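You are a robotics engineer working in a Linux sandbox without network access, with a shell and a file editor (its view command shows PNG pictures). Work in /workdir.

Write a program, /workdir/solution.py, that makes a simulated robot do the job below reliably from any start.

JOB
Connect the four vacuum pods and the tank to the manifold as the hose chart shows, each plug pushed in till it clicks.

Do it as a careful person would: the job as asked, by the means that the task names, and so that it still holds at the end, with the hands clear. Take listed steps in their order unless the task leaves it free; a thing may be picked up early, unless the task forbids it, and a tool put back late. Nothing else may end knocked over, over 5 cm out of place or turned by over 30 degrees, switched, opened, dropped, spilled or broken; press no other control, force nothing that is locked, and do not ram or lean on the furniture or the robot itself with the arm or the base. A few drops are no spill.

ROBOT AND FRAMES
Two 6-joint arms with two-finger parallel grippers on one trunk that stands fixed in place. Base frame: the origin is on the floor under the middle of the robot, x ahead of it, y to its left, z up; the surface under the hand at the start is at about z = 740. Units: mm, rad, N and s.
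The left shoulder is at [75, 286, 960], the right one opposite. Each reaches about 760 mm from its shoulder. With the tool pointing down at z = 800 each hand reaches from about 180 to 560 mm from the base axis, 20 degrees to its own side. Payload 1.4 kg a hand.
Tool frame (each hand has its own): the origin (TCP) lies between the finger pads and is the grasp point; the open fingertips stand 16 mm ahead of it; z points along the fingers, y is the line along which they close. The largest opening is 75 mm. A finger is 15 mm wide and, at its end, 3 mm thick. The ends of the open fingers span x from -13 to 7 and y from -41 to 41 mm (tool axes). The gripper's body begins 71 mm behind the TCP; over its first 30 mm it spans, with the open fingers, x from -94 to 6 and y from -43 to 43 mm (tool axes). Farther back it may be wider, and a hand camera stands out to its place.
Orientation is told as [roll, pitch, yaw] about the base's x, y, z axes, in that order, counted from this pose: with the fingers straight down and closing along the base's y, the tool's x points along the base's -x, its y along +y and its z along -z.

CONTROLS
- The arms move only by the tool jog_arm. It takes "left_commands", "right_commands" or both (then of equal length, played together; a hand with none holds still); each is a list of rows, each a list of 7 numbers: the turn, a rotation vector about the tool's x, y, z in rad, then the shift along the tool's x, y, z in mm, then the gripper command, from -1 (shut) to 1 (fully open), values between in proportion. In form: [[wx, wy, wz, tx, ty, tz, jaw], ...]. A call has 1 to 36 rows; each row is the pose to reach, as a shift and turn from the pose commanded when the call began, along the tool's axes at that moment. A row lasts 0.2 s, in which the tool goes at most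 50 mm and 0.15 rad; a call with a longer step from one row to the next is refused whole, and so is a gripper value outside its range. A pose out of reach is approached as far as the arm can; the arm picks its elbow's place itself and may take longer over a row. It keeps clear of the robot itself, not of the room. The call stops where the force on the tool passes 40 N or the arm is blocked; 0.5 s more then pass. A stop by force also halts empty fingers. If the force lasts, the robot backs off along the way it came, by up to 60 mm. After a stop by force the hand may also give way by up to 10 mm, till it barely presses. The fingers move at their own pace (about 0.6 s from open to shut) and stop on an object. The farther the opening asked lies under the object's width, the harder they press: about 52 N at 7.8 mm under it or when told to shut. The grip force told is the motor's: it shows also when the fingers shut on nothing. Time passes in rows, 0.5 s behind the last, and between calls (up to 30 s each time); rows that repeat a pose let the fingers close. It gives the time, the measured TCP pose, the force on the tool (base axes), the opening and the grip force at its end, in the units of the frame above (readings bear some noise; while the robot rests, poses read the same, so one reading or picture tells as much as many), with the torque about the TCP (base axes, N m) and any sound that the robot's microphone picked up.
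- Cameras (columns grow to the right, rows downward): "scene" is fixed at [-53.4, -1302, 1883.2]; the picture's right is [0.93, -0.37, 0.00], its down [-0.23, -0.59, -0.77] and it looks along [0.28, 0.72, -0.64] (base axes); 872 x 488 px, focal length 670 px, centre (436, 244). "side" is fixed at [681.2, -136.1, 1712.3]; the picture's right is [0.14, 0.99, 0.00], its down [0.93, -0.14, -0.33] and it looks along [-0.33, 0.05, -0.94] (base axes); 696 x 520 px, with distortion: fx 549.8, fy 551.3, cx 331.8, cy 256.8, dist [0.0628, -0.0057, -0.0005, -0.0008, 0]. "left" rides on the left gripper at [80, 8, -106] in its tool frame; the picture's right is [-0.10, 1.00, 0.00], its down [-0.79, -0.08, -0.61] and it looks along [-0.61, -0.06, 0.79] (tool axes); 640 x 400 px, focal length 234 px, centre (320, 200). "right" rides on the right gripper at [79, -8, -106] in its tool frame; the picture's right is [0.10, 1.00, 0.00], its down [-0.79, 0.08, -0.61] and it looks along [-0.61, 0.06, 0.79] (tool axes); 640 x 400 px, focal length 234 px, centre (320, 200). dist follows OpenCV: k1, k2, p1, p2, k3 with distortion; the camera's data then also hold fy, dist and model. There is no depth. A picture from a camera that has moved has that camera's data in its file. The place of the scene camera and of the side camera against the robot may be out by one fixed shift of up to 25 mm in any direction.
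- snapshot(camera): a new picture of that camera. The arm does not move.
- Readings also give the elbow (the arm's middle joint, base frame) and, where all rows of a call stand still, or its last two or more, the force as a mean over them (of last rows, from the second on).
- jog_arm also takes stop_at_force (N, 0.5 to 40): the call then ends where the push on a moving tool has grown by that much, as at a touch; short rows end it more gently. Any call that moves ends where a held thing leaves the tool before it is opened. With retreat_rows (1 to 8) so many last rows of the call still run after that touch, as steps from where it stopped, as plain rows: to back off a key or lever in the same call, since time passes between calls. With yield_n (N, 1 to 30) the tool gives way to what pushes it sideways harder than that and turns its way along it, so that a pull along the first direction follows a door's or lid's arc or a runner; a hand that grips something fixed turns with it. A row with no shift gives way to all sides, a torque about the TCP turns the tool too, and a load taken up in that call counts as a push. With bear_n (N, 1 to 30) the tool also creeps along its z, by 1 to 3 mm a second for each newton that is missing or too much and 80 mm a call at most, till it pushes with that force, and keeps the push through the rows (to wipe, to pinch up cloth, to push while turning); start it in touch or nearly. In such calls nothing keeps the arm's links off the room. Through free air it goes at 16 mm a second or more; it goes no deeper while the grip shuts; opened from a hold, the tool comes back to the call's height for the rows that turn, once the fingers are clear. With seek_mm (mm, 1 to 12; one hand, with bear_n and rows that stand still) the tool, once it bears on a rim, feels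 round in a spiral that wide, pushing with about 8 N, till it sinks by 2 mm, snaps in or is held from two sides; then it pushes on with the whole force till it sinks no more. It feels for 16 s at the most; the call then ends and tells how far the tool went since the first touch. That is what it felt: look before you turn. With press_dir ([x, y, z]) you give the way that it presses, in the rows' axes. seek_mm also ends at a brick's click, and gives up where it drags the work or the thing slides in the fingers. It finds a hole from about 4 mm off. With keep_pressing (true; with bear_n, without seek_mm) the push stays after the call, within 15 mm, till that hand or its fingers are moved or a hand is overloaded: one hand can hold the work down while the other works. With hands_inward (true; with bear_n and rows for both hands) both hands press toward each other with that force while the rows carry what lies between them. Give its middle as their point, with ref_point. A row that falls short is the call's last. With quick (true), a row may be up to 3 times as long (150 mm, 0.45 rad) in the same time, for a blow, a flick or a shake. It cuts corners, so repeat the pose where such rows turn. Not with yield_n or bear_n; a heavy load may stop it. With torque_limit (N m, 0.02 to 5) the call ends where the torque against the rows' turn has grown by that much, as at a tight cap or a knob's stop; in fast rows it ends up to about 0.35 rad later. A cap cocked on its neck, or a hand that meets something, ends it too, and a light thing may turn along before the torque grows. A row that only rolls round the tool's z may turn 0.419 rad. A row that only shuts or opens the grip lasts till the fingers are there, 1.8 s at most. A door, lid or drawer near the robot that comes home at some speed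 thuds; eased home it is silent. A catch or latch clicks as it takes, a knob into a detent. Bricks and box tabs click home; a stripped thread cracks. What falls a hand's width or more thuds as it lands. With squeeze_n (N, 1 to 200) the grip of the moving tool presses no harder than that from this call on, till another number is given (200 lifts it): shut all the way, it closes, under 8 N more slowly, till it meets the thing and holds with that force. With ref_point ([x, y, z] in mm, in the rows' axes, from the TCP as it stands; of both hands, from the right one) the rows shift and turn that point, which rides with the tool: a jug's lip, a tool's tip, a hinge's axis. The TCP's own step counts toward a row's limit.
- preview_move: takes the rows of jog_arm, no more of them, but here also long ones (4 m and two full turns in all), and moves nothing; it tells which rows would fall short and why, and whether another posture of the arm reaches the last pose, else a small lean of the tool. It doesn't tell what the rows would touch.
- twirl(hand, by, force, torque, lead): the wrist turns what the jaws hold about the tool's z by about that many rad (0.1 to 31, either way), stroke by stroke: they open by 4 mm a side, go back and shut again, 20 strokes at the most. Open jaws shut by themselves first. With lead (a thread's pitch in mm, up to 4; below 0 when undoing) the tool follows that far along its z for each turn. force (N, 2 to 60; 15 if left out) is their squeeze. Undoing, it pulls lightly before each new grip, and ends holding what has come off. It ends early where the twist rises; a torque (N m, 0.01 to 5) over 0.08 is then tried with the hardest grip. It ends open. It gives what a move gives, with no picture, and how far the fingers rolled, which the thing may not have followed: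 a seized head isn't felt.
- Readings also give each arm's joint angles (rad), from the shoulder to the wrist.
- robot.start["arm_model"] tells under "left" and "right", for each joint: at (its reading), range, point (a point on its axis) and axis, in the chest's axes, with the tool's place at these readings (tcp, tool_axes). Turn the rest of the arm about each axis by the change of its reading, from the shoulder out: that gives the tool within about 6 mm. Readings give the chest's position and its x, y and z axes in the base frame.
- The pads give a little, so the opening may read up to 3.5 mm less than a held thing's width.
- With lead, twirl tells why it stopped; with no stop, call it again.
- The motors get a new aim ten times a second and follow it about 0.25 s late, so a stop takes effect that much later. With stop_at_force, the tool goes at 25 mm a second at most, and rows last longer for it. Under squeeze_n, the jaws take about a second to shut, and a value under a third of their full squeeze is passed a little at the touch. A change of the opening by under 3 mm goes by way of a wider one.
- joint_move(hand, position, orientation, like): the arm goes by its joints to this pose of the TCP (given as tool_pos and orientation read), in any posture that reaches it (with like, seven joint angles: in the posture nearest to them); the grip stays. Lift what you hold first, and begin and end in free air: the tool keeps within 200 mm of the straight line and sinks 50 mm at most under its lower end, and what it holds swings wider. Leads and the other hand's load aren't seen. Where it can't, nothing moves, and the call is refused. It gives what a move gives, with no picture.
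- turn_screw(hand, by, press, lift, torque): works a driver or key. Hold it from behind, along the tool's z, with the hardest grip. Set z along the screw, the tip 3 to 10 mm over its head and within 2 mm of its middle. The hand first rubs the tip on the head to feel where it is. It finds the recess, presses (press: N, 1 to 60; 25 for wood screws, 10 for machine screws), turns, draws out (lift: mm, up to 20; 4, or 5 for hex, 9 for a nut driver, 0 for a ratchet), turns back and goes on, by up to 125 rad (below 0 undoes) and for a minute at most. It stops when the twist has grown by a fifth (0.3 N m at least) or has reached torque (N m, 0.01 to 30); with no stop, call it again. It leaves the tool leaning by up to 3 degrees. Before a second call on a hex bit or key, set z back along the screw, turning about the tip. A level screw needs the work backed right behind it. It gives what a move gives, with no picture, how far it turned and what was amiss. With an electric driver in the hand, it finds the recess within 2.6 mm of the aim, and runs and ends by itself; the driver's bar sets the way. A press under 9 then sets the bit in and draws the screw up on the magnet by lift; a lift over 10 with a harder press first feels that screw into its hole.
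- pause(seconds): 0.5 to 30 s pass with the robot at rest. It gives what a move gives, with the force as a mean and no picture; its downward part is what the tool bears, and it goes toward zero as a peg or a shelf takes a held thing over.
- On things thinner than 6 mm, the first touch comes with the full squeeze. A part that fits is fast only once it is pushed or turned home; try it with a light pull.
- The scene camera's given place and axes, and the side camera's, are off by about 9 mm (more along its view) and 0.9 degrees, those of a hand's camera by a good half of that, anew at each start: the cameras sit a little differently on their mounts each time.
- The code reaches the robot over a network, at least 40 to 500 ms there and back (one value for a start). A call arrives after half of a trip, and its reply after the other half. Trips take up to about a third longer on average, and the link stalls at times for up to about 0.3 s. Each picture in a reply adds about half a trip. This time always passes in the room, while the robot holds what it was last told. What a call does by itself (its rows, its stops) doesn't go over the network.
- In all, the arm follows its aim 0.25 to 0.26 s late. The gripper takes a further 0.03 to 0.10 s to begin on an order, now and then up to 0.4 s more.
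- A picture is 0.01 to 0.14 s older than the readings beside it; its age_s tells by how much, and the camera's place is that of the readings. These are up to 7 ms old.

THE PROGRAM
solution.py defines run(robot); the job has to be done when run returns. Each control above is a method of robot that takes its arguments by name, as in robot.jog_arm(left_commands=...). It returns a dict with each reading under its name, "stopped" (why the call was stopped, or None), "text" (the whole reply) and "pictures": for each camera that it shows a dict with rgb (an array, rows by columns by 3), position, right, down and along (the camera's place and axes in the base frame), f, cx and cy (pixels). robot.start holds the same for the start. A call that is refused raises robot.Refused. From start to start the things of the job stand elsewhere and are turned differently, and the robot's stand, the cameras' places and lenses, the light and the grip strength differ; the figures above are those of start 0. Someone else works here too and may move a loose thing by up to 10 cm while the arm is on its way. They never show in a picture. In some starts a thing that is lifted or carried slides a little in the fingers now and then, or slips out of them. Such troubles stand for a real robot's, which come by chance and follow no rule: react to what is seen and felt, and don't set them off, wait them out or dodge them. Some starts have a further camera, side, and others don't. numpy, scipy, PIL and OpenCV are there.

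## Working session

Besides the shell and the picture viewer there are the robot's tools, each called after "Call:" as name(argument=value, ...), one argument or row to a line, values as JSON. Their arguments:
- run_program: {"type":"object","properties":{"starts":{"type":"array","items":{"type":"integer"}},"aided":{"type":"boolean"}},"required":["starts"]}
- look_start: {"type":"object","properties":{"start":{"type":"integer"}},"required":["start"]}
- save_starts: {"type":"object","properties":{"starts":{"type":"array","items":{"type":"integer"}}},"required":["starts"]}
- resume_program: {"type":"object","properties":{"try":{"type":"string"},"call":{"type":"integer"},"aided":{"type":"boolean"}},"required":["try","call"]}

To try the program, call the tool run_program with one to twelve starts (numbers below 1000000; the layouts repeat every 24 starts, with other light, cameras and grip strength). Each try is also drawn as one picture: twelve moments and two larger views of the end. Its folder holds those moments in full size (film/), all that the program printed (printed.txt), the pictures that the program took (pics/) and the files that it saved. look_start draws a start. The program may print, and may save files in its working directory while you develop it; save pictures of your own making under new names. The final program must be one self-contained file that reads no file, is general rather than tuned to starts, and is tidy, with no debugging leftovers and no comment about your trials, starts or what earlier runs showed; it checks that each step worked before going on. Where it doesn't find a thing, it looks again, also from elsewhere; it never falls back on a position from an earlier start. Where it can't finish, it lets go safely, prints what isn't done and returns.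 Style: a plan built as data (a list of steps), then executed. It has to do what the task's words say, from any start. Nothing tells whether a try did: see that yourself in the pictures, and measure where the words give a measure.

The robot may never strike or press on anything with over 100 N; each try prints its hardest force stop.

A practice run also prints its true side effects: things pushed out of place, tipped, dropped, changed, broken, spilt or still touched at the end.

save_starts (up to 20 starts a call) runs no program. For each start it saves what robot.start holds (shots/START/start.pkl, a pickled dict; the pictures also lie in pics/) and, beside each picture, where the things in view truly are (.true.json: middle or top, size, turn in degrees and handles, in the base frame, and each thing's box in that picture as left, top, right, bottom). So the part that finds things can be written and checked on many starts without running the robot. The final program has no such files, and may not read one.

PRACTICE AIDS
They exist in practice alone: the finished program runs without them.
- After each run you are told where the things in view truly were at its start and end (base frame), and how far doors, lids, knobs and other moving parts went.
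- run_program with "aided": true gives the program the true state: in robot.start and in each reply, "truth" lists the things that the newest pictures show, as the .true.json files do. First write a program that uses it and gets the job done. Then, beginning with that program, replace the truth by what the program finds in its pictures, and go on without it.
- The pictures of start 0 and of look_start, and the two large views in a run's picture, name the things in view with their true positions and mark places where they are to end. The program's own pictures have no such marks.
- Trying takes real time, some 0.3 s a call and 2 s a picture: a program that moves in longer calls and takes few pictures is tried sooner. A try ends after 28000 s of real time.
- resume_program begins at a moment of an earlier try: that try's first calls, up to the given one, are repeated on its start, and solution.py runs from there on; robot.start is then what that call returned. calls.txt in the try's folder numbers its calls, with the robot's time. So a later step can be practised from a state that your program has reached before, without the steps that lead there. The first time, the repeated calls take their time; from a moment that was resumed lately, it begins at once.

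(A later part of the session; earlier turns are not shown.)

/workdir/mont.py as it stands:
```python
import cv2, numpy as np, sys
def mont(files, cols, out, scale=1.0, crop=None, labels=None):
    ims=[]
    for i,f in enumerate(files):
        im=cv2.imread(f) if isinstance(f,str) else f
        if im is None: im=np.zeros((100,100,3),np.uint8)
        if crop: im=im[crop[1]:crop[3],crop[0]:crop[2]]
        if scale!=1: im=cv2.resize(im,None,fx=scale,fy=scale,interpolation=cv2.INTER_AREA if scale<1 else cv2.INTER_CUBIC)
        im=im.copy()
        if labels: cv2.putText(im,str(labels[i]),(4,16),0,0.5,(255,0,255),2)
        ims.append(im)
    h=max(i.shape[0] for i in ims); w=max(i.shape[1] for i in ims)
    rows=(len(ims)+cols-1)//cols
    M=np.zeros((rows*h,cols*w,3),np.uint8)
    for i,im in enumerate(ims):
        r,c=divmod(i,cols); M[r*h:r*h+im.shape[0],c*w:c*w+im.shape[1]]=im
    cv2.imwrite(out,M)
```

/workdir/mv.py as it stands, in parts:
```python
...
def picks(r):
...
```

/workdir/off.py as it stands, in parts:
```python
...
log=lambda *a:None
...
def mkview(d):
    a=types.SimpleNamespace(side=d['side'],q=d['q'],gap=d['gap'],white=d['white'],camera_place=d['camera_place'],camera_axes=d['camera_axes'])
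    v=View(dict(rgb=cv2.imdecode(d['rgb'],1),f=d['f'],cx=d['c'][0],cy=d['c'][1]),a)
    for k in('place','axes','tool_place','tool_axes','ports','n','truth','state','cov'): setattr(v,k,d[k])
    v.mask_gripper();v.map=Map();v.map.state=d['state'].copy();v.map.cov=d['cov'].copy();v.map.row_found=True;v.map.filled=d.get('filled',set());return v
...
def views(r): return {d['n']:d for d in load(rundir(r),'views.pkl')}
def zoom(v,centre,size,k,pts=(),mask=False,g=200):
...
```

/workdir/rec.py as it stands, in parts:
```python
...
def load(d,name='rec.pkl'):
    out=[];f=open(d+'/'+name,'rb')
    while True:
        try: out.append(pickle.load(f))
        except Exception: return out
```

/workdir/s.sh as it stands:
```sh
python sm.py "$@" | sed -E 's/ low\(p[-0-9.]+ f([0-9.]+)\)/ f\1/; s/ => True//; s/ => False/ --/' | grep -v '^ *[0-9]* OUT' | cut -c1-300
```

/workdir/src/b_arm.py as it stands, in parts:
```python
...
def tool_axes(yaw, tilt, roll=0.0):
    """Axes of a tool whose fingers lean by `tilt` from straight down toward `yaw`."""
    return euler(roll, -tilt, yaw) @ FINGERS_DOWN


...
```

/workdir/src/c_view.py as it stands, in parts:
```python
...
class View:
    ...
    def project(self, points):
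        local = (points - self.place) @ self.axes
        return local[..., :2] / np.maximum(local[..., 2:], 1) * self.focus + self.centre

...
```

```bash
cd /workdir; sh s.sh '028_start2[48]' | sed -E 's/ x[89],[-0-9]+,[-0-9]+,t[0-9]+//g'
```

```text
== 028_start24
21@28 green POD 4 R f0.83 g14.1 off-1.6 |35 0 0 -1 t92 SNAP
51@70 green C L Piece LAY f0.67 g7.50 --
70@96 green C R Piece LAY f0.74 --
85@119 blue D R f0.76 g14.2 off-0.5 |99 0 0 0 t91 SNAP
112@156 green C R f0.69 g13.7 off0.02 |126! 1 0 0 t89 SNAP
139@192 blue POD 2 L f0.96 g13.9 off-0.1 |153 1 0 -1 t92 SNAP
163@224 black TANK R f0.72 g14.1 off-0.7 |177 2 0 -2 t94 SNAP
190@261 black IN R f0.65 g14.2 off-2.4 |204! -2 -3 6 t95 x-1,-3,6,t94 x-1,-3,4,t94 MISS |216! -4 -1 11 t101 x-2,-1,10,t101 x0,-3,9,t100 |228! -5 -2 13 t101 x-1,-1,15,t101 x0,-1,15,t101 x0,-1,12,t100 x0,-1,9,t99 MISS --
249@354 red POD 3 R f0.87 g14.3 off-0.6 |263 0 0 -1 t93 SNAP
279@393 black IN R Piece LAY f0.73 --
294@413 black IN R Piece LAY f0.84 g9.20 --
313@437 black IN R Piece LAY f0.81 g8.70 --
332@469 red A R Piece LAY f0.86 --
347@488 black IN R Piece LAY f0.81 g4.60 MISS --
365@514 black IN R f0.55 g0.00 --
381@535 red A R f0.64 g14.3 off-0.4 |395 0 0 2 t86 SNAP
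408@569 black IN R f0.52 g4.90 --
424@590 yellow POD 1 R LAY f0.92 g14.2 --
442@617 yellow POD 1 L f0.94 g14.1 off0.17 |456 0 -1 -1 t92 SNAP
466@650 yellow B L f0.90 g13.9 off0.02 |480 0 0 -1 t93 SNAP
493@686 black IN R Piece LAY f0.62 g8.00 --
512@716 black IN R LAY high:None --
524@732 black IN R LAY high:None --
533@744 black IN R Piece LAY f0.79 g5.00 MISS MISS --
551@770 black IN R Piece LAY f0.81 g7.20 --
567@794 black IN R Piece LAY f0.75 g5.20 MISS --
588@821 black IN R Piece LAY f0.83 g4.50 --
603@844 black IN R f0.66 g13.9 off-0.4 |617! 3 0 -1 t91 SNAP
 [P1 14 8] [P2 13 6] [B 14 8] [A 14 6] [C 13 8] [D 13 8] [P3 14 8] [P4 14 8] [TANK 13 8] 699 997 END [] 37
== 028_start28
21@32 green POD 4 R f0.84 g14.1 off0.43 |35 0 0 -1 t92 SNAP
48@74 green C R f0.78 g14.2 off0.07 |62! 0 0 -1 t91 SNAP
75@114 red A R f0.83 g13.8 off0.39 |89 -1 0 0 t90 SNAP
102@154 red POD 3 R f0.88 g14.1 off1.00 |116 0 0 -1 t92 SNAP
126@188 blue POD 2 L f0.86 g14.2 off-1.7 |140 2 0 -1 t91 SNAP
153@228 blue D R f0.81 g13.9 off0.25 |167 0 0 -1 t91 SNAP
177@263 black TANK R f0.86 g14.5 off-2.7 |191! 2 0 -1 t93 SNAP
201@298 black IN R f0.62 g14.1 off-1.8 |215! 3 0 -1 t91 SNAP
225@334 yellow POD 1 R LAY f0.95 g13.9 --
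246@364 yellow POD 1 L f0.79 MISS g13.5 off-14. RE-12. MISS --
270@394 yellow POD 1 L f0.90 g13.7 off-5.1 RE-0.8 POP, |288! 0 1 0 t95 x6,0,-1,t94 SNAP
314@450 yellow B L f0.86 g14.1 off-0.8 |328 -1 -1 1 t90 SNAP
341@490 red POD 3 R f0.41 g14.1 off-0.4 |355! -5 -2 3 t90 x-1,-1,0,t89 x4,0,0,t89 SNAP
370@536 red A L f0.75 g14.1 off-0.0 MISS POP MISS |384! -4 -4 -1 t90 x-2,-1,-3,t89 x4,0,0,t90 x4,0,0,t90 x4,0,0,t89 |398! -1 -1 -4 t91 x-1,-1,-7,t90 x-1,-1,-7,t90 |410! -7 1 4 t91 x-3,0,2,t91 x-2,-2,3,t91 x-1,-3,0,t90 x1,0,0,t90 --
440@646 red A L f0.92 g14.1 off-1.5 |454 1 0 0 t89 SNAP
464@677 blue POD 2 R LAY f0.25 --
473@698 blue POD 2 R LAY f0.26 --
482@720 blue POD 2 L LAY f0.81 g14.0 --
497@748 blue POD 2 L f0.59 g14.0 off-16. RE-19. --
515@773 blue POD 2 R LAY f0.14 --
524@793 blue POD 2 R LAY STOPr MISS STOPr MISS --
530@808 blue POD 2 R LAY f0.39 --
539@828 blue POD 2 L MISS high:None --
545@843 blue POD 2 R LAY MISS f0.21 --
554@862 blue POD 2 L high:None --
560@880 blue POD 2 R LAY high:None --
566@894 blue POD 2 L MISS high:None --
572@908 blue POD 2 L Piece LAY f0.76 g2.10 --
587@934 blue POD 2 L LAY f0.89 g14.3 --
602@961 blue POD 2 L Piece LAY f0.73 g2.30 --
617@986 blue POD 2 L Piece LAY f0.60 g2.80 --
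635@1014 blue POD 2 L Piece LAY f0.88 g3.20 --
653@1042 blue POD 2 L f0.60 g14.4 off-0.7 --
670@1064 blue POD 2 L f0.62 g13.8 off0.22 |684 0 1 -9 t77 x0,2,-11,t75 x0,0,-14,t74 MISS |696 0 0 -7 t77 x0,1,-10,t76 x0,1,-11,t75 MISS |708! 0 0 -4 t77 x0,1,-6,t75 x0,-1,-8,t75 MISS --
724@1148 blue POD 2 L f0.43 g13.8 off8.00 RE0.15 |742 1 1 -10 t65 x2,3,-12,t61 x2,1,-13,t60 |754 1 -1 -11 t63 x2,1,-14,t58 x6,0,-11,t32 x7,0,-12,t32 |768! -2 0 -11 t24 x4,1,-11,t25 x7,2,-10,t25 x10,2,-11,t25 x10,2,-11,t24 MISS --
786@1250 blue POD 2 L f0.47 g7.70 --
802@1271 blue POD 2 L f0.19 --
814@1290 blue POD 2 R Piece LAY MISS f0.86 g2.90 --
829@1313 blue POD 2 L f0.63 g13.8 off-0.4 |843 2 0 -1 t91 SNAP
 [P1 13 8] [A 14 8] [B 14 9] MISS [C 14 8] MISS [D 14 7] MISS [IN 13 9] [P3 14 7] [P4 13 8] [TANK 14 8] 925 1475 END [] 48
```

```bash
cd /workdir; cat tv.py; cat tr.py; cat mv.py; cat hg.py; cat pv.py; sed -n '1,60p' off.py
```

```text
"""tv.py 023/1:207,226 ... : the last two bench views before these calls laid flat (robot at the bottom); o = true plugs, line = detections"""
from off import *
k=.5;X,Y=np.meshgrid(np.arange(580,140,-1/k),np.arange(500,-520,-1/k),indexing='ij');W=np.stack([X,Y,0*X+745],-1)
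px=lambda p:(int((500-p[1])*k),int((580-p[0])*k))
ims=[];lab=[]
for a in sys.argv[1:]:
    r,ns=a.split(':');V=views(r.replace('/','_start'))
    for n in map(int,ns.split(',')):
        high=[m for m in V if m<=n+1 and V[m]['gap']>70]
        ms=[max(m for m in high if V[m]['side']==s) for s in SIDES]
        ms=sorted(m for m in high if m>=min(ms)-1-3*0)[-2:] if 0 else ms
        out=np.zeros(X.shape+(3,),np.float32);best=np.full(X.shape,1e9)
        for m in ms:
            v=mkview(V[m]);c=v.at(v.rgb,W);d=np.linalg.norm(W-v.place,axis=-1);ok=np.isfinite(c).all(-1)&(d<best);out[ok]=c[ok];best[ok]=d[ok]
        im=np.clip(out[...,::-1]*215,0,255).astype(np.uint8).copy()
        for t in V[ms[-1]]['truth'] or []:
            if 'plug' in t['name'] and t['centre'][2]<765: cv2.circle(im,px(t['centre']),13,(255,0,255),1)
        ims.append(im);lab.append(f'{r[4:]}:{n} '+','.join(p.replace('POD ','') for p in PORTS if p in v.map.filled))
mont(ims,3,'v/a.png',labels=lab)
"""tr.py 026/1 colour a b : true plug places per call"""
import sys; sys.path.insert(0,'/workdir')
from off import *
L=load(rundir(sys.argv[1].replace('/','_start')));last=None
for i in range(int(sys.argv[3]),int(sys.argv[4])+1):
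    T=[t for t in L[i][2].get('truth') or [] if sys.argv[2] in t['name'] and 'plug' in t['name']]
    o=' '.join('(%d %d %d y%s t%s)'%(*t['centre'],t.get('yaw',t.get('turn')),t['tilt']) for t in T)
    if o!=last: print(i,o)
    last=o
"""mv.py 024/1:148,159 ... : high and low views of picks (upright), detector and fit re-run"""
from off import *
import re
def box(v,p):
    c=np.array([(x,y,z) for x in(-1,1) for y in(-1,1) for z in(-1,1)])*PLUG
    E=[np.linspace(a,b,6) for i,a in enumerate(c) for b in c[:i] if (a!=b).sum()==1 and a[2]+b[2]>0]+[np.linspace([13,0,0],[23,0,0],6)]
    return v.project(p.at(np.vstack(E)))
def picks(r):
    out={};cur=None
    for l in open(rundir(r.replace('/','_start'))+'/log.txt'):
        w=l.split()
        if len(w)<4: continue
        if w[2]=='MOVE':
            m=re.search(r'(Plug|Piece) (\w+) \[(.*?)\] yaw (\S+)',l);cur=out[int(w[0])]=dict(thing={'Plug':Plug,'Piece':Piece}[m[1]](m[2],np.array(m[3].split(),float),euler(0,0,np.radians(float(m[4]))),1))
        elif w[2] in('high','low','grip'): cur[w[2]]=int(w[0])
    return out
if __name__=='__main__':
  ims=[];lab=[]
  for a in sys.argv[1:]:
    r,ns=a.split(':');V=views(r.replace('/','_start'));P=picks(r)
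    for n in map(int,ns.split(',')):
        p=P[n];t=p['thing'];h=mkview(V[p['high']]);isp=not isinstance(t,Piece)
        a=max(loose_plugs(h.map,h,t.colour,t),default=None,key=lambda p:p.fit) if isp else find_hose(h,t)
        S=[(h,a)]
        if 'low' in p and a:
            l=mkview(V[p['low']]);S.append((l,fit_lying(h,l,a) if isp else find_hose(l,a)))
        for v,q in S:
            c=(q or t).place;w=int(95*v.focus/np.linalg.norm(c-v.place))
            ims.append(cv2.resize(zoom(v,v.project(c),(w,w),190/w,[(box(v,q),(255,0,255))] if q else []),(190,190))[::-1,::-1].copy());lab.append('%s:%d %s %s'%(r[4:],n,t.colour[:3],q and '%.2f z%d'%(q.fit,q.place[2]-740)))
        if len(S)<2: ims.append(0*ims[-1]);lab.append('')
  mont(ims,8,'v/a.png',labels=lab)
"""hg.py 026/1:n,n : crop round the fingertips (upright)"""
from off import *
ims=[];lab=[]
for a in sys.argv[1:]:
    r,ns=a.split(':');V=views(r.replace('/','_start'))
    for n in map(int,ns.split(',')):
        n=min(m for m in V if m>=n);v=mkview(V[n]);c=v.project(v.tool_place+v.tool_axes@[0,0,12])
        ims.append(zoom(v,c,(84,100),2.2)[::-1,::-1].copy());lab.append('%s:%d'%(r[4:],n))
mont(ims,lab,8) if False else None
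for im,l in zip(ims,lab): cv2.putText(im,l,(2,12),0,.45,(255,0,255),1)
while len(ims)%8: ims.append(0*ims[0])
cv2.imwrite('v/a.png',np.vstack([np.hstack(ims[k:k+8]) for k in range(0,len(ims),8)]))
"""pv.py 023/1:208,210 ... whole views, upright"""
from off import *
ims=[];lab=[];k=1
for a in sys.argv[1:]:
    r,ns=a.split(':');V=views(r.replace('/','_start'))
    for n in ns.split(','):
        n=min(m for m in V if m>=int(n));v=mkview(V[n]);ims.append(cv2.resize(bgr(v)[::-1,::-1][90:].copy(),None,fx=.8,fy=.8,interpolation=cv2.INTER_AREA));lab.append(f'{r[4:]}:{n}{v.arm.side[0]}')
mont(ims,3,'v/a.png',labels=lab)
"""offline helpers"""
import glob,sys,time,json,types
from rec import load,unpack
from mont import mont
from dbg import show
log=lambda *a:None
keep_view=log;true=unseated=lambda p:''
exec(''.join(open(f).read()+'\n' for f in sorted(glob.glob('/workdir/src/*.py'))))
np.set_printoptions(suppress=True,linewidth=200,precision=2)
def bgr(v,g=200): return np.clip(v.rgb[...,::-1]*g,0,255).astype(np.uint8).copy()
def mkview(d):
    a=types.SimpleNamespace(side=d['side'],q=d['q'],gap=d['gap'],white=d['white'],camera_place=d['camera_place'],camera_axes=d['camera_axes'])
    v=View(dict(rgb=cv2.imdecode(d['rgb'],1),f=d['f'],cx=d['c'][0],cy=d['c'][1]),a)
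    for k in('place','axes','tool_place','tool_axes','ports','n','truth','state','cov'): setattr(v,k,d[k])
    v.mask_gripper();v.map=Map();v.map.state=d['state'].copy();v.map.cov=d['cov'].copy();v.map.row_found=True;v.map.filled=d.get('filled',set());return v
def rundir(r): return glob.glob(f'/workdir/runs/*{r}')[0] if not r.startswith('/') else r
def views(r): return {d['n']:d for d in load(rundir(r),'views.pkl')}
def zoom(v,centre,size,k,pts=(),mask=False,g=200):
    c=np.round(centre).astype(int);x0,y0=c[0]-size[0]//2,c[1]-size[1]//2
    M=np.array([[k,0,-k*x0+(k-1)/2],[0,k,-k*y0+(k-1)/2]],float);im=cv2.warpAffine(bgr(v,g),M,(int(size[0]*k),int(size[1]*k)),flags=cv2.INTER_CUBIC)
    if mask:
        m=cv2.warpAffine(v.blind,M,im.shape[1::-1],flags=cv2.INTER_NEAREST).astype(np.uint8);im[cv2.morphologyEx(m,cv2.MORPH_GRADIENT,np.ones((2,2)))>0]=(255,255,0)
    for P,col in pts:
        for p in np.reshape(P,(-1,2)):
            if np.isfinite(p).all(): cv2.circle(im,tuple((M@np.r_[p,1]).round().astype(int)),1,col,-1)
    return im
```

```bash
cd /workdir; awk '$1>=225 && $1<=300' runs/028_start28/log.txt | grep -v near | cut -c1-230; python tv.py 028/28:21,225,246,270,314,341
```

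```text
225 334 seen yellow (243 -11 89 0.79) (225 -531 -91 0.60) 
225 334 option POD 1 6.14 6 Plug [150.0  -2.2   0.0  -0.7]
225 334 MOVE yellow POD 1 right Plug yellow [243.0 -11.0 747.4] yaw 89.2 pitch 0.0 fit 0.79 TO [150.0  -2.2   0.0  -0.7] 6.14
227 342 high yellow [244.0  -7.0 747.4] yaw 93.8 pitch 0.0 fit 0.76 (0.15, 0, 0, False)
229 344 low yellow [244.1  -8.5 748.0] yaw 89.2 pitch 2.4 fit 0.95 0.10 TRUE 242 -11 747 t90
232 348 down [0.6 0.3 1.0]
233 349 gap 13.90
237 355 RESULT POD 1 True False
240 358 seen yellow (381 -9 45 0.63) 
243 361 seen yellow (381 -9 45 0.63) 
246 364 seen yellow (381 -9 45 0.63) (216 -493 -95 0.80) 
246 364 option B 12.95 6 Plug None
246 364 option POD 1 0.00 8 Plug None
246 364 MOVE yellow POD 1 left Plug yellow [381.0  -9.0 747.4] yaw 44.6 pitch 0.0 fit 0.63  0.00
248 369 high yellow [390.0  -2.0 747.4] yaw 50.8 pitch 0.0 fit 0.71 (0.6108652381980153, 0, 0, False)
250 371 low yellow [383.1  -9.3 752.1] yaw 51.8 pitch -1.6 fit 0.79 0.18 TRUE 381 -10 748 t88
253 375 MISS [('left', array([375.7, -18.8, 762.5,   0.9,   0.6,  -0.0]), array([ 5.0,  6.2, 10.6]))]
253 375 down [ 5.0  6.2 10.6]
254 377 gap 13.50
255 377 grip yellow [ 9.4 -0.0 18.2] yaw 180.0 pitch 39.6 fit 0.79 -> yellow [20.0  0.3 13.9] yaw 180.0 pitch 49.9 fit 0.26 root 1.00 -14.25
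259 381 regrip yellow [15.7  0.5 12.2] yaw 180.0 pitch 51.4 fit 0.22 -12.29
261 384 MISS [('left', array([376.1, -26.5, 880.0,   0.9,   0.7,  -0.0]), array([-10.6,  -7.7,  -8.8]))]
261 384 RESULT POD 1 True False
264 387 seen yellow (362 -14 71 0.64) 
267 391 seen yellow (362 -14 71 0.64) 
270 394 seen yellow (362 -14 71 0.64) (215 -504 -95 0.80) 
270 394 option B 12.37 6 Plug None
270 394 option POD 1 7.10 10 Plug None
270 394 MOVE yellow POD 1 left Plug yellow [362.0 -14.0 747.4] yaw 70.8 pitch 0.0 fit 0.64  7.10
272 399 high yellow [372.0  -6.0 747.4] yaw 55.4 pitch 0.0 fit 0.72 (0.6108652381980153, -0.2, 0, False)
274 401 low yellow [367.6 -12.1 752.9] yaw 56.3 pitch -2.7 fit 0.90 0.10 TRUE 364 -13 748 t86
277 405 down [1.3 0.8 2.1]
278 406 gap 13.70
279 406 grip yellow [-1.6  0.0 16.3] yaw 180.0 pitch 38.4 fit 0.90 -> yellow [ 1.9 -0.1 14.3] yaw 180.0 pitch 36.1 fit 0.35 root 1.00 -5.17
283 410 regrip yellow [-0.1 -0.1 18.0] yaw 180.0 pitch 37.9 fit 0.34 -0.87
284 414 HEARD pop, pop
285 414 aside ['POD 1', 'B'] [473.6 245.6 771.0] yellow [-0.1 -0.1 18.0] yaw 180.0 pitch 37.9 fit 0.34
288 417 slit False 1 [473.4 245.7 771.0] yellow [ 1.6 -0.2 17.7] yaw 180.0 pitch 41.4 fit 0.24 [-43.1   2.5  -2.8] REL -45 3 -3 t92
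293 426 push [ 5.5 -0.3  0.5]  REL 6 0 -1 t94
294 429 HEARD snap
294 429 push [ 7.9 -0.6  0.3] snap REL 8 0 -1 t92
296 432 RESULT POD 1 True True
299 435 seen  
```

View /workdir/v/a.png

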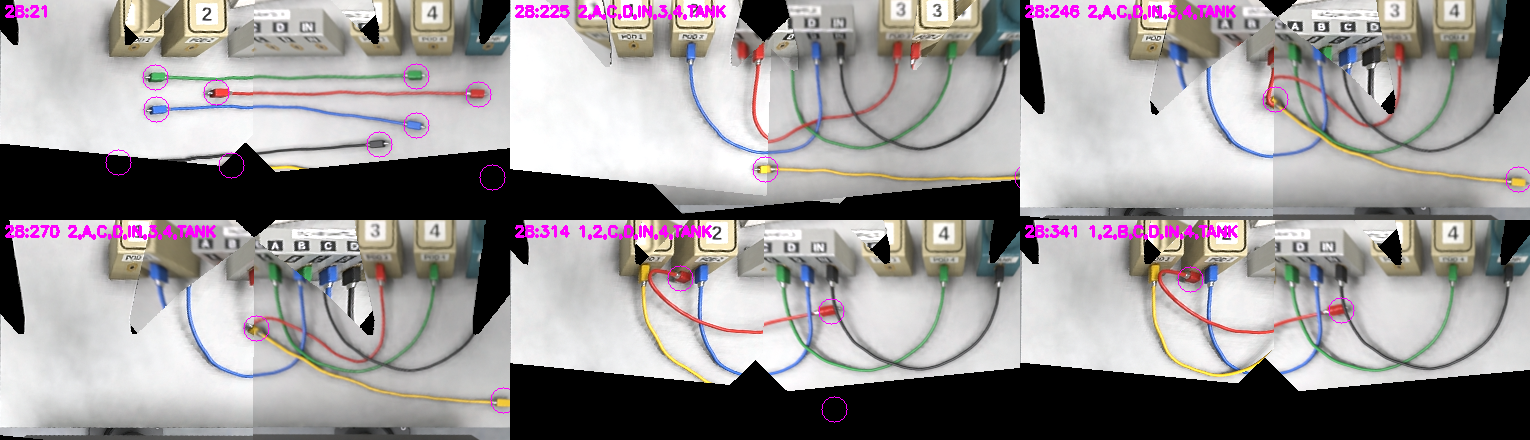

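```bash
cd /workdir; cat > pops.py <<'E'
"""pops.py runs... : moves in which a pop was heard"""
import sys,glob,re
for r in sys.argv[1:]:
  for d in sorted(glob.glob(f'/workdir/runs/{r}_*'),key=lambda d:int(d.split('start')[1])):
    last={};prev=None;pop=False
    for l in open(d+'/log.txt'):
        w=l.split()
        if len(w)<3: continue
        if w[2]=='MOVE': last={'MOVE':w[0],'what':' '.join(l.split('[')[0].split()[3:-1])+(' LAY' if ' TO ' in l else '')}
        elif w[2] in('low','grip','gap'): last[w[2]]=w[0]+(':'+l.split('fit ')[1].split()[1] if w[2]=='low' and 'fit' in l else '')
        elif w[2]=='PROVE': last={'what':'PROVE '+w[3]}
        elif w[2]=='HEARD' and 'pop' in l: print(d.split('/')[-1].replace('_start','/'),w[0],l.count('pop'),prev,last,end=' ');pop=True
        elif w[2]=='CHECK' and pop: print('open',l.split('CHECK')[1].strip().replace("'",'').replace('POD ',''));pop=False
        if w[2]!='HEARD': prev=w[2]
    if pop: print()
E
python pops.py 024 026 028 | sed "s/'//g"; for r in 024 026 028; do echo $r $(cat runs/${r}_*/log.txt | grep -c ' MOVE '); done
```

```text
024/4 302 1 aside {MOVE: 291, what: black TANK right Plug, low: 295:0.13, gap: 298, grip: 299} open [1, B, C, IN]
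024/17 445 1 aside {MOVE: 434, what: black IN right Plug, low: 438:0.19, gap: 441, grip: 442} open [1, A, B]
026/1 400 1 PROVE {what: PROVE POD} open [3]
026/1 437 1 gap {MOVE: 428, what: red POD 3 right Piece LAY, low: 432:0.00, gap: 436} 026/1 440 1 gap {MOVE: 428, what: red POD 3 right Piece LAY, low: 432:0.00, gap: 436} open [2, B, IN, 3]
026/3 254 1 grip {MOVE: 244, what: red POD 3 right Plug, low: 248:0.22, gap: 252, grip: 253} open [1, B, TANK]
026/5 377 1 gap {MOVE: 368, what: black IN right Piece LAY, low: 372:0.00, gap: 376} open [A, IN, 3, TANK]
026/14 187 2 slit {MOVE: 172, what: red A left Plug, low: 176:0.32, gap: 180, grip: 181} open [1, 2, B, C, D, 4]
028/27 230 1 grip {MOVE: 220, what: red POD 3 right Plug, low: 224:0.18, gap: 228, grip: 229} open [1, B, TANK]
028/28 284 2 regrip {MOVE: 270, what: yellow POD 1 left Plug, low: 274:0.10, gap: 278, grip: 279} open [A, B, 3]
028/28 382 1 aside {MOVE: 370, what: red A left Plug, low: 374:0.14, gap: 378, grip: 379} open [2, A]
028/38 184 1 grip {MOVE: 174, what: red POD 3 right Plug, low: 178:0.20, gap: 182, grip: 183} open [1, 2, B, D, 3, TANK]
028/38 240 1 aside {MOVE: 228, what: red POD 3 right Plug, low: 232:0.34, gap: 236, grip: 237} open [1, 2, B, D, 4]
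028/38 311 1 MISS {MOVE: 300, what: blue D left Plug, low: 304:0.50, gap: 308, grip: 309} open [1, B, D, 4, TANK]
024 193
026 212
028 228
```

```bash
cd /workdir; python hg.py 024/4:295,299 024/17:438,442 026/3:248,253 026/14:176,181 028/27:224,229 028/28:274,283,374,379 028/38:178,183,232,237,304,309 028/28:285,381 028/38:239 024/17:444
```

```text
(no output)
```

View /workdir/v/a.png

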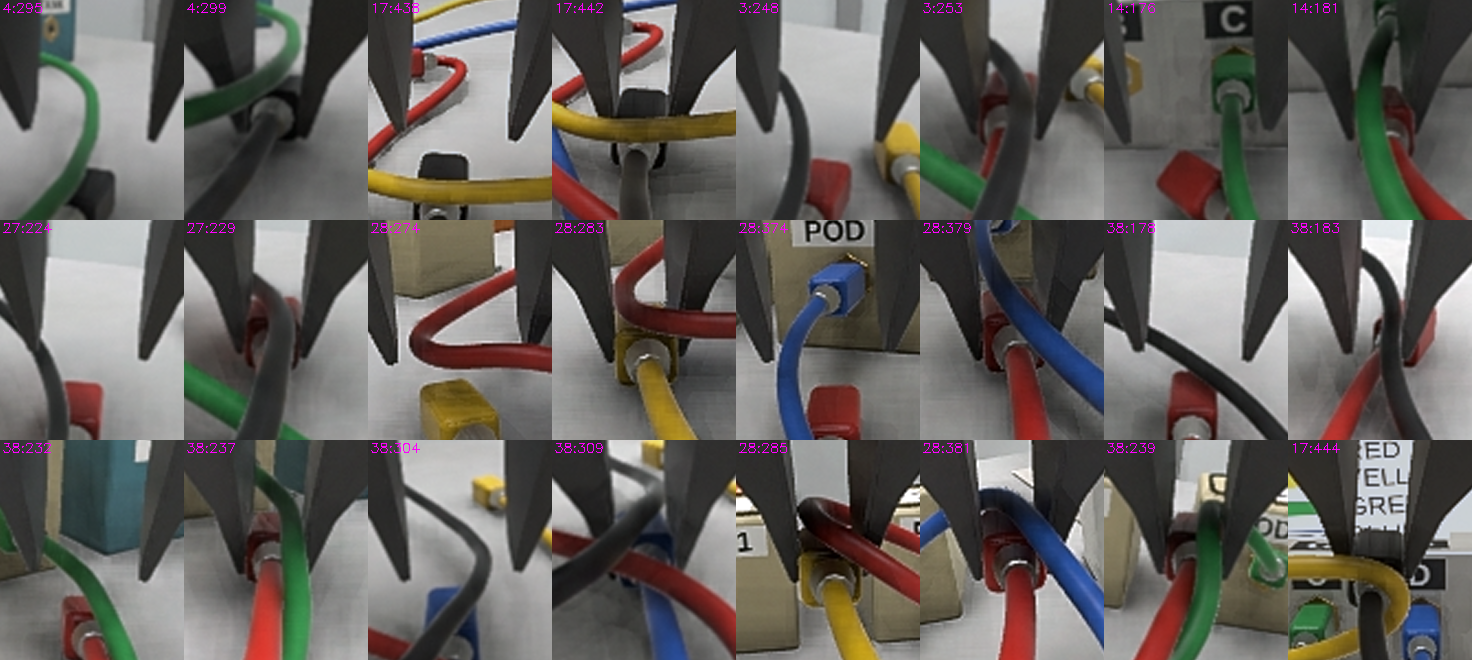

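```bash
cd /workdir; awk '$1>=670 && $1<=700' runs/028_start28/log.txt | grep -E 'MOVE|high|low|grip|aside|slit' | cut -c1-210; awk '$1>=869 && $1<=897' runs/028_start38/log.txt | grep -E 'MOVE|high|low|grip|aside|slit' | cut -c1-210;  awk '$1>=190 && $1<=230' runs/028_start24/log.txt | grep -E 'MOVE|high|low|grip|aside|slit' | cut -c1-210; python hg.py 028/28:672,674,679,681,684,728,733,742 028/38:871,873,878,880,883,942,947,952 028/24:192,194,199,201,204,213,216,228
```

```text
670 1064 MOVE blue POD 2 left Plug blue [441.0 103.0 747.4] yaw 69.2 pitch 0.0 fit 0.64  5.00
672 1068 high blue [443.0 121.0 747.4] yaw 64.6 pitch 0.0 fit 0.68 (0.6108652381980153, 0, 0, False)
674 1071 low blue [439.4 109.7 757.5] yaw 64.6 pitch -5.4 fit 0.62 0.01 TRUE 440 111 752 t72
679 1076 grip blue [-3.9  0.0 14.9] yaw -180.0 pitch 40.4 fit 0.62 -> blue [-3.7  0.0 15.0] yaw 180.0 pitch 38.6 fit 0.26 root 1.00 0.22
681 1080 aside ['POD 2'] [473.6 140.9 771.0] blue [-3.7  0.0 15.0] yaw 180.0 pitch 38.6 fit 0.26
684 1083 slit True 1 [473.6 140.9 771.0] blue [-3.6 -0.0 15.5] yaw 180.0 pitch 40.4 fit 0.37 [-40.7   2.7  -1.5] REL -38 2 -7 t77
693 1099 aside ['POD 2'] [473.6 140.9 771.0] blue [-3.6 -0.0 15.5] yaw 180.0 pitch 40.4 fit 0.37
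696 1102 slit True 1 [473.5 140.9 771.0] blue [-3.5 -0.0 16.4] yaw 180.0 pitch 43.1 fit 0.34 [-40.3   1.6  -2.6] REL -38 1 -6 t78
869 1347 MOVE blue D left Plug blue [406.0 -89.0 747.4] yaw -53.8 pitch 0.0 fit 0.69  0.00
871 1352 high blue [ 409.0 -101.0  747.4] yaw -26.2 pitch 0.0 fit 0.65 (0.6108652381980153, 0, 0, False)
873 1355 low blue [405.0 -91.9 752.2] yaw -28.0 pitch -1.1 fit 0.50 0.14 TRUE 418 -80 754 t72
878 1360 grip blue [-2.8  0.0 14.4] yaw -180.0 pitch 36.5 fit 0.50 -> blue [-6.8 -0.2  8.7] yaw 180.0 pitch 35.2 fit 0.28 root 1.00 -1.49
880 1364 aside ['D'] [462.9  17.0 771.0] blue [-6.8 -0.2  8.7] yaw 180.0 pitch 35.2 fit 0.28
883 1367 slit True 1 [462.9  17.0 771.0] blue [-5.0 -0.2  7.9] yaw 180.0 pitch 35.7 fit 0.34 [-43.2   6.5  -3.5] REL -43 5 -10 t72
892 1384 aside ['D'] [463.0  17.0 771.0] blue [-5.0 -0.2  7.9] yaw 180.0 pitch 35.7 fit 0.34
895 1387 slit True 1 [463.0  17.0 771.0] blue [-3.8 -0.2  8.7] yaw 180.0 pitch 42.0 fit 0.35 [-43.1   7.1  -4.4] REL -42 6 -10 t73
190 261 seen black (310 -14 105 0.60); red (266 50 120 0.78) (391 -444 -85 0.75); yellow (232 186 91 0.84) (273 -335 -85 0.81) 
190 261 MOVE black IN right Plug black [310.0 -14.0 747.4] yaw 104.6 pitch 0.0 fit 0.60  0.53
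192 267 high black [311.0  -9.0 747.4] yaw 113.8 pitch 0.0 fit 0.72 (0.6108652381980153, 0, 0, False)
194 269 low black [313.1 -13.9 749.8] yaw 107.2 pitch 2.0 fit 0.65 0.26 TRUE 323 -16 747 t90
199 274 grip black [-2.3  0.0 16.4] yaw -180.0 pitch 33.0 fit 0.65 -> black [-1.4  0.4 15.5] yaw 180.0 pitch 33.0 fit 0.09 root 0.77 -2.40
201 279 aside ['B', 'A', 'IN', 'POD 3'] [ 511.6 -160.1  771.0] black [-1.4  0.4 15.5] yaw 180.0 pitch 33.0 fit 0.09
204 281 slit False 3 [ 511.6 -160.2  771.0] black [-1.2  0.7 24.8] yaw 180.0 pitch 34.5 fit 0.08 [-37.3  -2.8  -9.4] REL -43 -3 -3 t93
213 296 aside ['IN', 'POD 3', 'B', 'A'] [ 511.6 -160.2  771.0] black [-1.2  0.7 24.8] yaw 180.0 pitch 34.5 fit 0.08
216 299 slit False 3 [ 511.6 -160.2  771.0] black [ 0.6  0.8 27.4] yaw 180.0 pitch 48.2 fit 0.14 [-39.2  -3.3  -6.3] REL -47 -3 5 t95
225 314 aside ['B', 'A', 'POD 3'] [ 511.6 -160.1  771.0] black [ 0.6  0.8 27.4] yaw 180.0 pitch 48.2 fit 0.14
228 317 slit False 3 [ 511.7 -160.1  771.0] black [ 0.5  0.9 27.6] yaw 180.0 pitch 48.5 fit 0.12 [-41.8  -2.7  -1.4] REL -48 -3 11 t102
```

View /workdir/v/a.png

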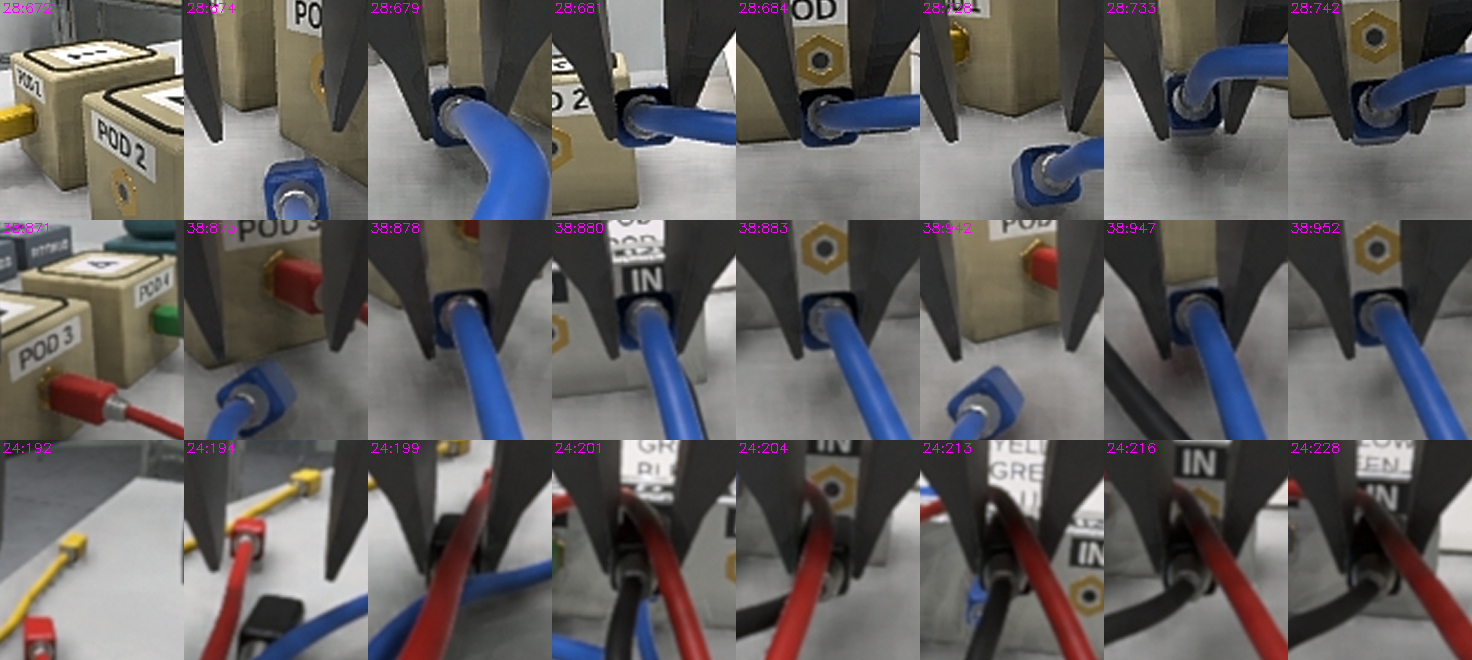

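```bash
cd /workdir; python tv.py 028/38:33,87,147,174,201,270,300,358,414,448,503,563,581,599,640,688,737,827
```

```text
(no output)
```

View /workdir/v/a.png

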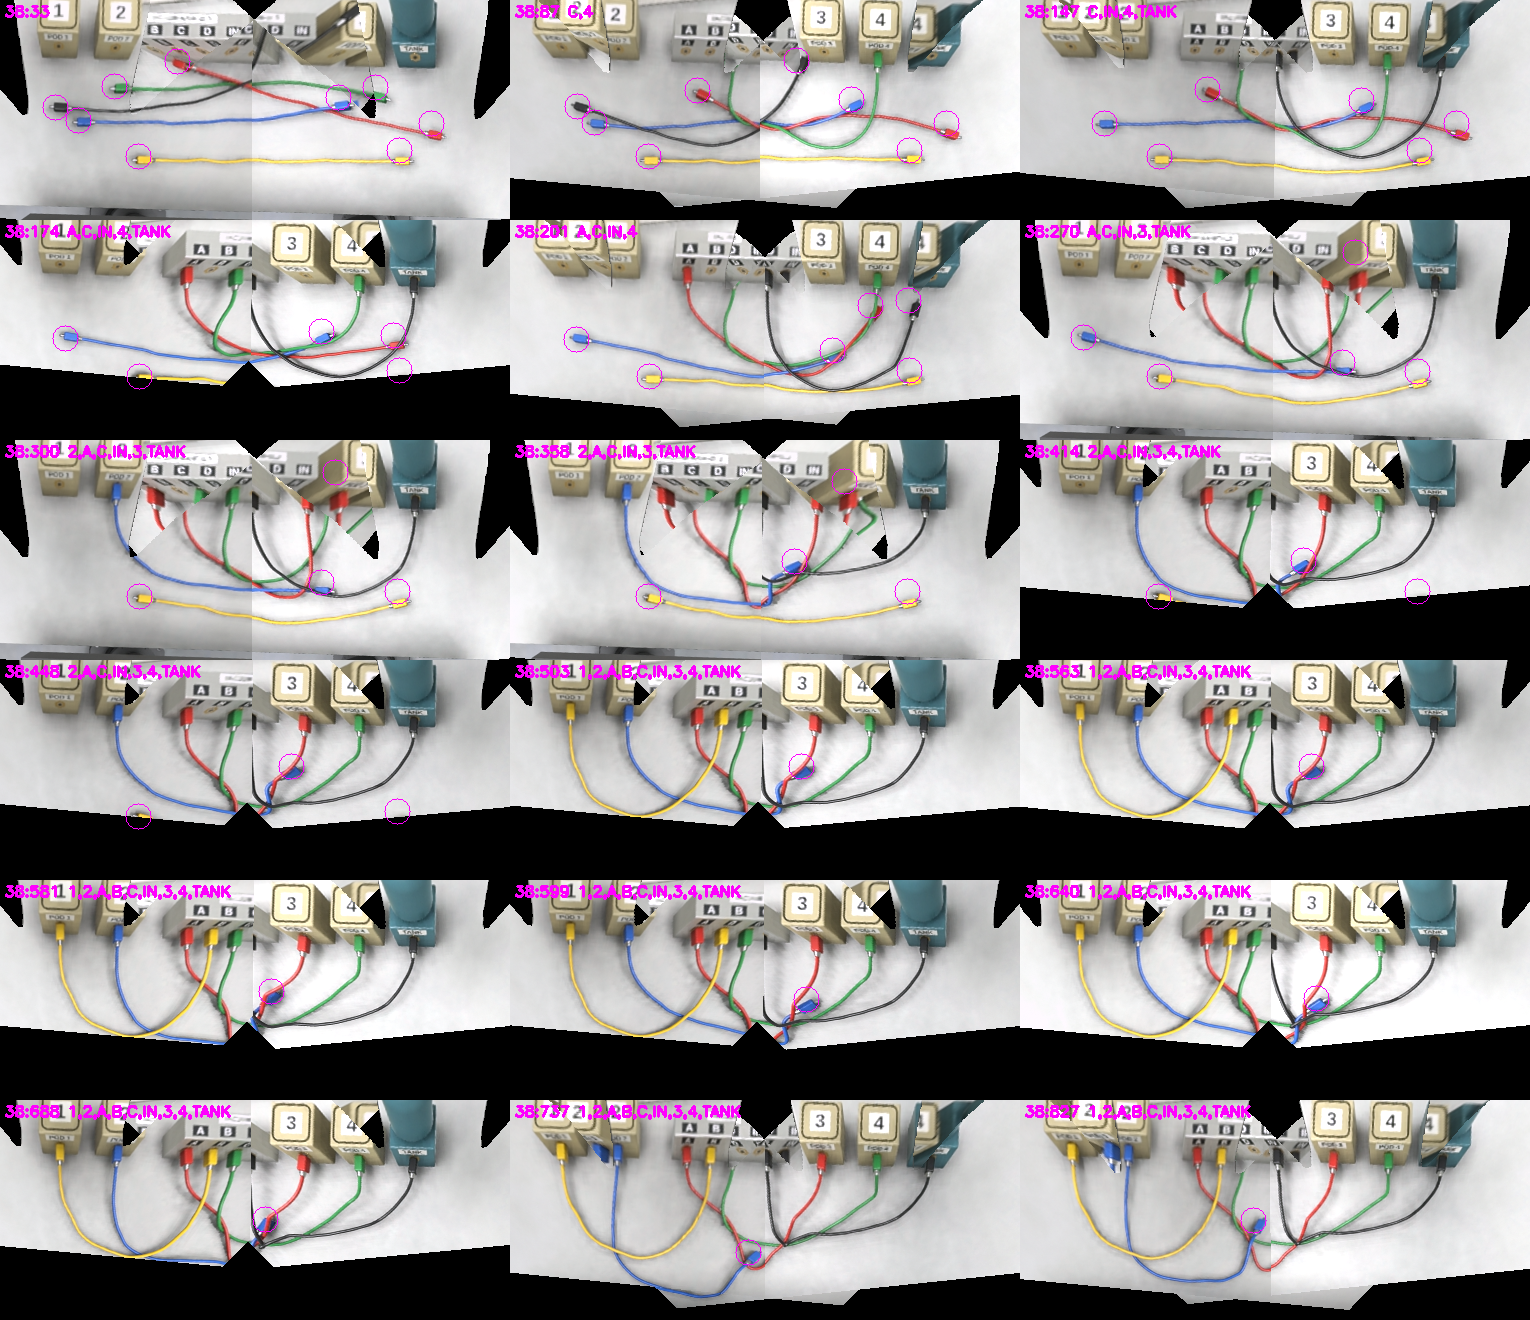

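```bash
cd /workdir; cat > pk.py <<'E'
"""builds picks.pkl: all plug picks of runs 024.. with their views"""
from off import *
import re,pickle
out=[]
for d in sorted(glob.glob('/workdir/runs/02[468]_*')+glob.glob('/workdir/runs/029_*')+glob.glob('/workdir/runs/03*_*')):
    try: V=views(d)
    except FileNotFoundError: continue
    cur=None
    for l in open(d+'/log.txt'):
        w=l.split()
        if len(w)<4: continue
        if w[2]=='MOVE':
            m=re.search(r'(Plug|Piece) (\w+) \[(.*?)\] yaw (\S+)',l)
            cur=dict(id=d.split('/')[-1].replace('_start','/')+':'+w[0],kind=m[1],colour=m[2],place=np.array(m[3].split(),float),yaw=np.radians(float(m[4])),lay=' TO ' in l,pop=0,snap=0,slits=[],stop=0);out.append(cur)
        elif cur is None: continue
        elif w[2] in('high','low','grip','regrip'):
            cur[w[2]]=V[int(w[0])];cur[w[2]+'_line']=l
        elif w[2] in('aside','slit'): cur['slits'].append(V[int(w[0])])
        elif w[2]=='gap': cur['gap']=float(w[3])
        elif w[2]=='STOPPED': cur['stop']+=1
        elif w[2]=='HEARD': cur['pop']+='pop' in l;cur['snap']+='snap' in l
        elif w[2]=='RESULT': cur['ok']=w[-1]=='True';cur=None
pickle.dump(out,open('picks.pkl','wb'));print(len(out))
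E
OMP_NUM_THREADS=1 python pk.py; ls -la picks.pkl; cat > t44.py <<'E'
from off import *
import pickle,re
P=[p for p in pickle.load(open('picks.pkl','rb')) if p['kind']=='Plug' and 'low' in p]
for p in P: p['cl']=float(p['low_line'].split('fit ')[1].split()[1])
for a,b in((0,.005),(.005,.05),(.05,.1),(.1,.2),(.2,1)):
    Q=[p for p in P if a<=p['cl']<b];print(a,b,len(Q),'gripped',sum(11.5<p.get('gap',0)<16.5 for p in Q),'direct',sum(not p['lay'] for p in Q),'ok',sum(p['ok'] for p in Q),'pop',sum(p['pop']>0 for p in Q))
Q=[p for p in P if p['cl']>=.05 and 'grip' in p and not p['pop']]
ims=[]
for k,p in enumerate(Q):
    v=mkview(p['grip']);im=zoom(v,v.project(v.tool_place+v.tool_axes@[0,0,12]),(64,84),1.6)[::-1,::-1].copy();cv2.putText(im,'%s%s'%(p['id'][2:],'+'*p['ok']),(1,10),0,.38,(255,0,255),1);ims.append(im)
while len(ims)%15: ims.append(0*ims[0])
cv2.imwrite('v/a.png',np.vstack([np.hstack(ims[k:k+15]) for k in range(0,len(ims),15)]));print(len(Q))
E
python t44.py
```

```text
633
-rw-r--r-- 1 agent agent 886354714 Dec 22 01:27 picks.pkl
0 0.005 66 gripped 57 direct 54 ok 51 pop 0
0.005 0.05 67 gripped 60 direct 65 ok 53 pop 0
0.05 0.1 89 gripped 88 direct 85 ok 80 pop 0
0.1 0.2 146 gripped 133 direct 129 ok 109 pop 5
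0.2 1 133 gripped 97 direct 119 ok 71 pop 5
283
```

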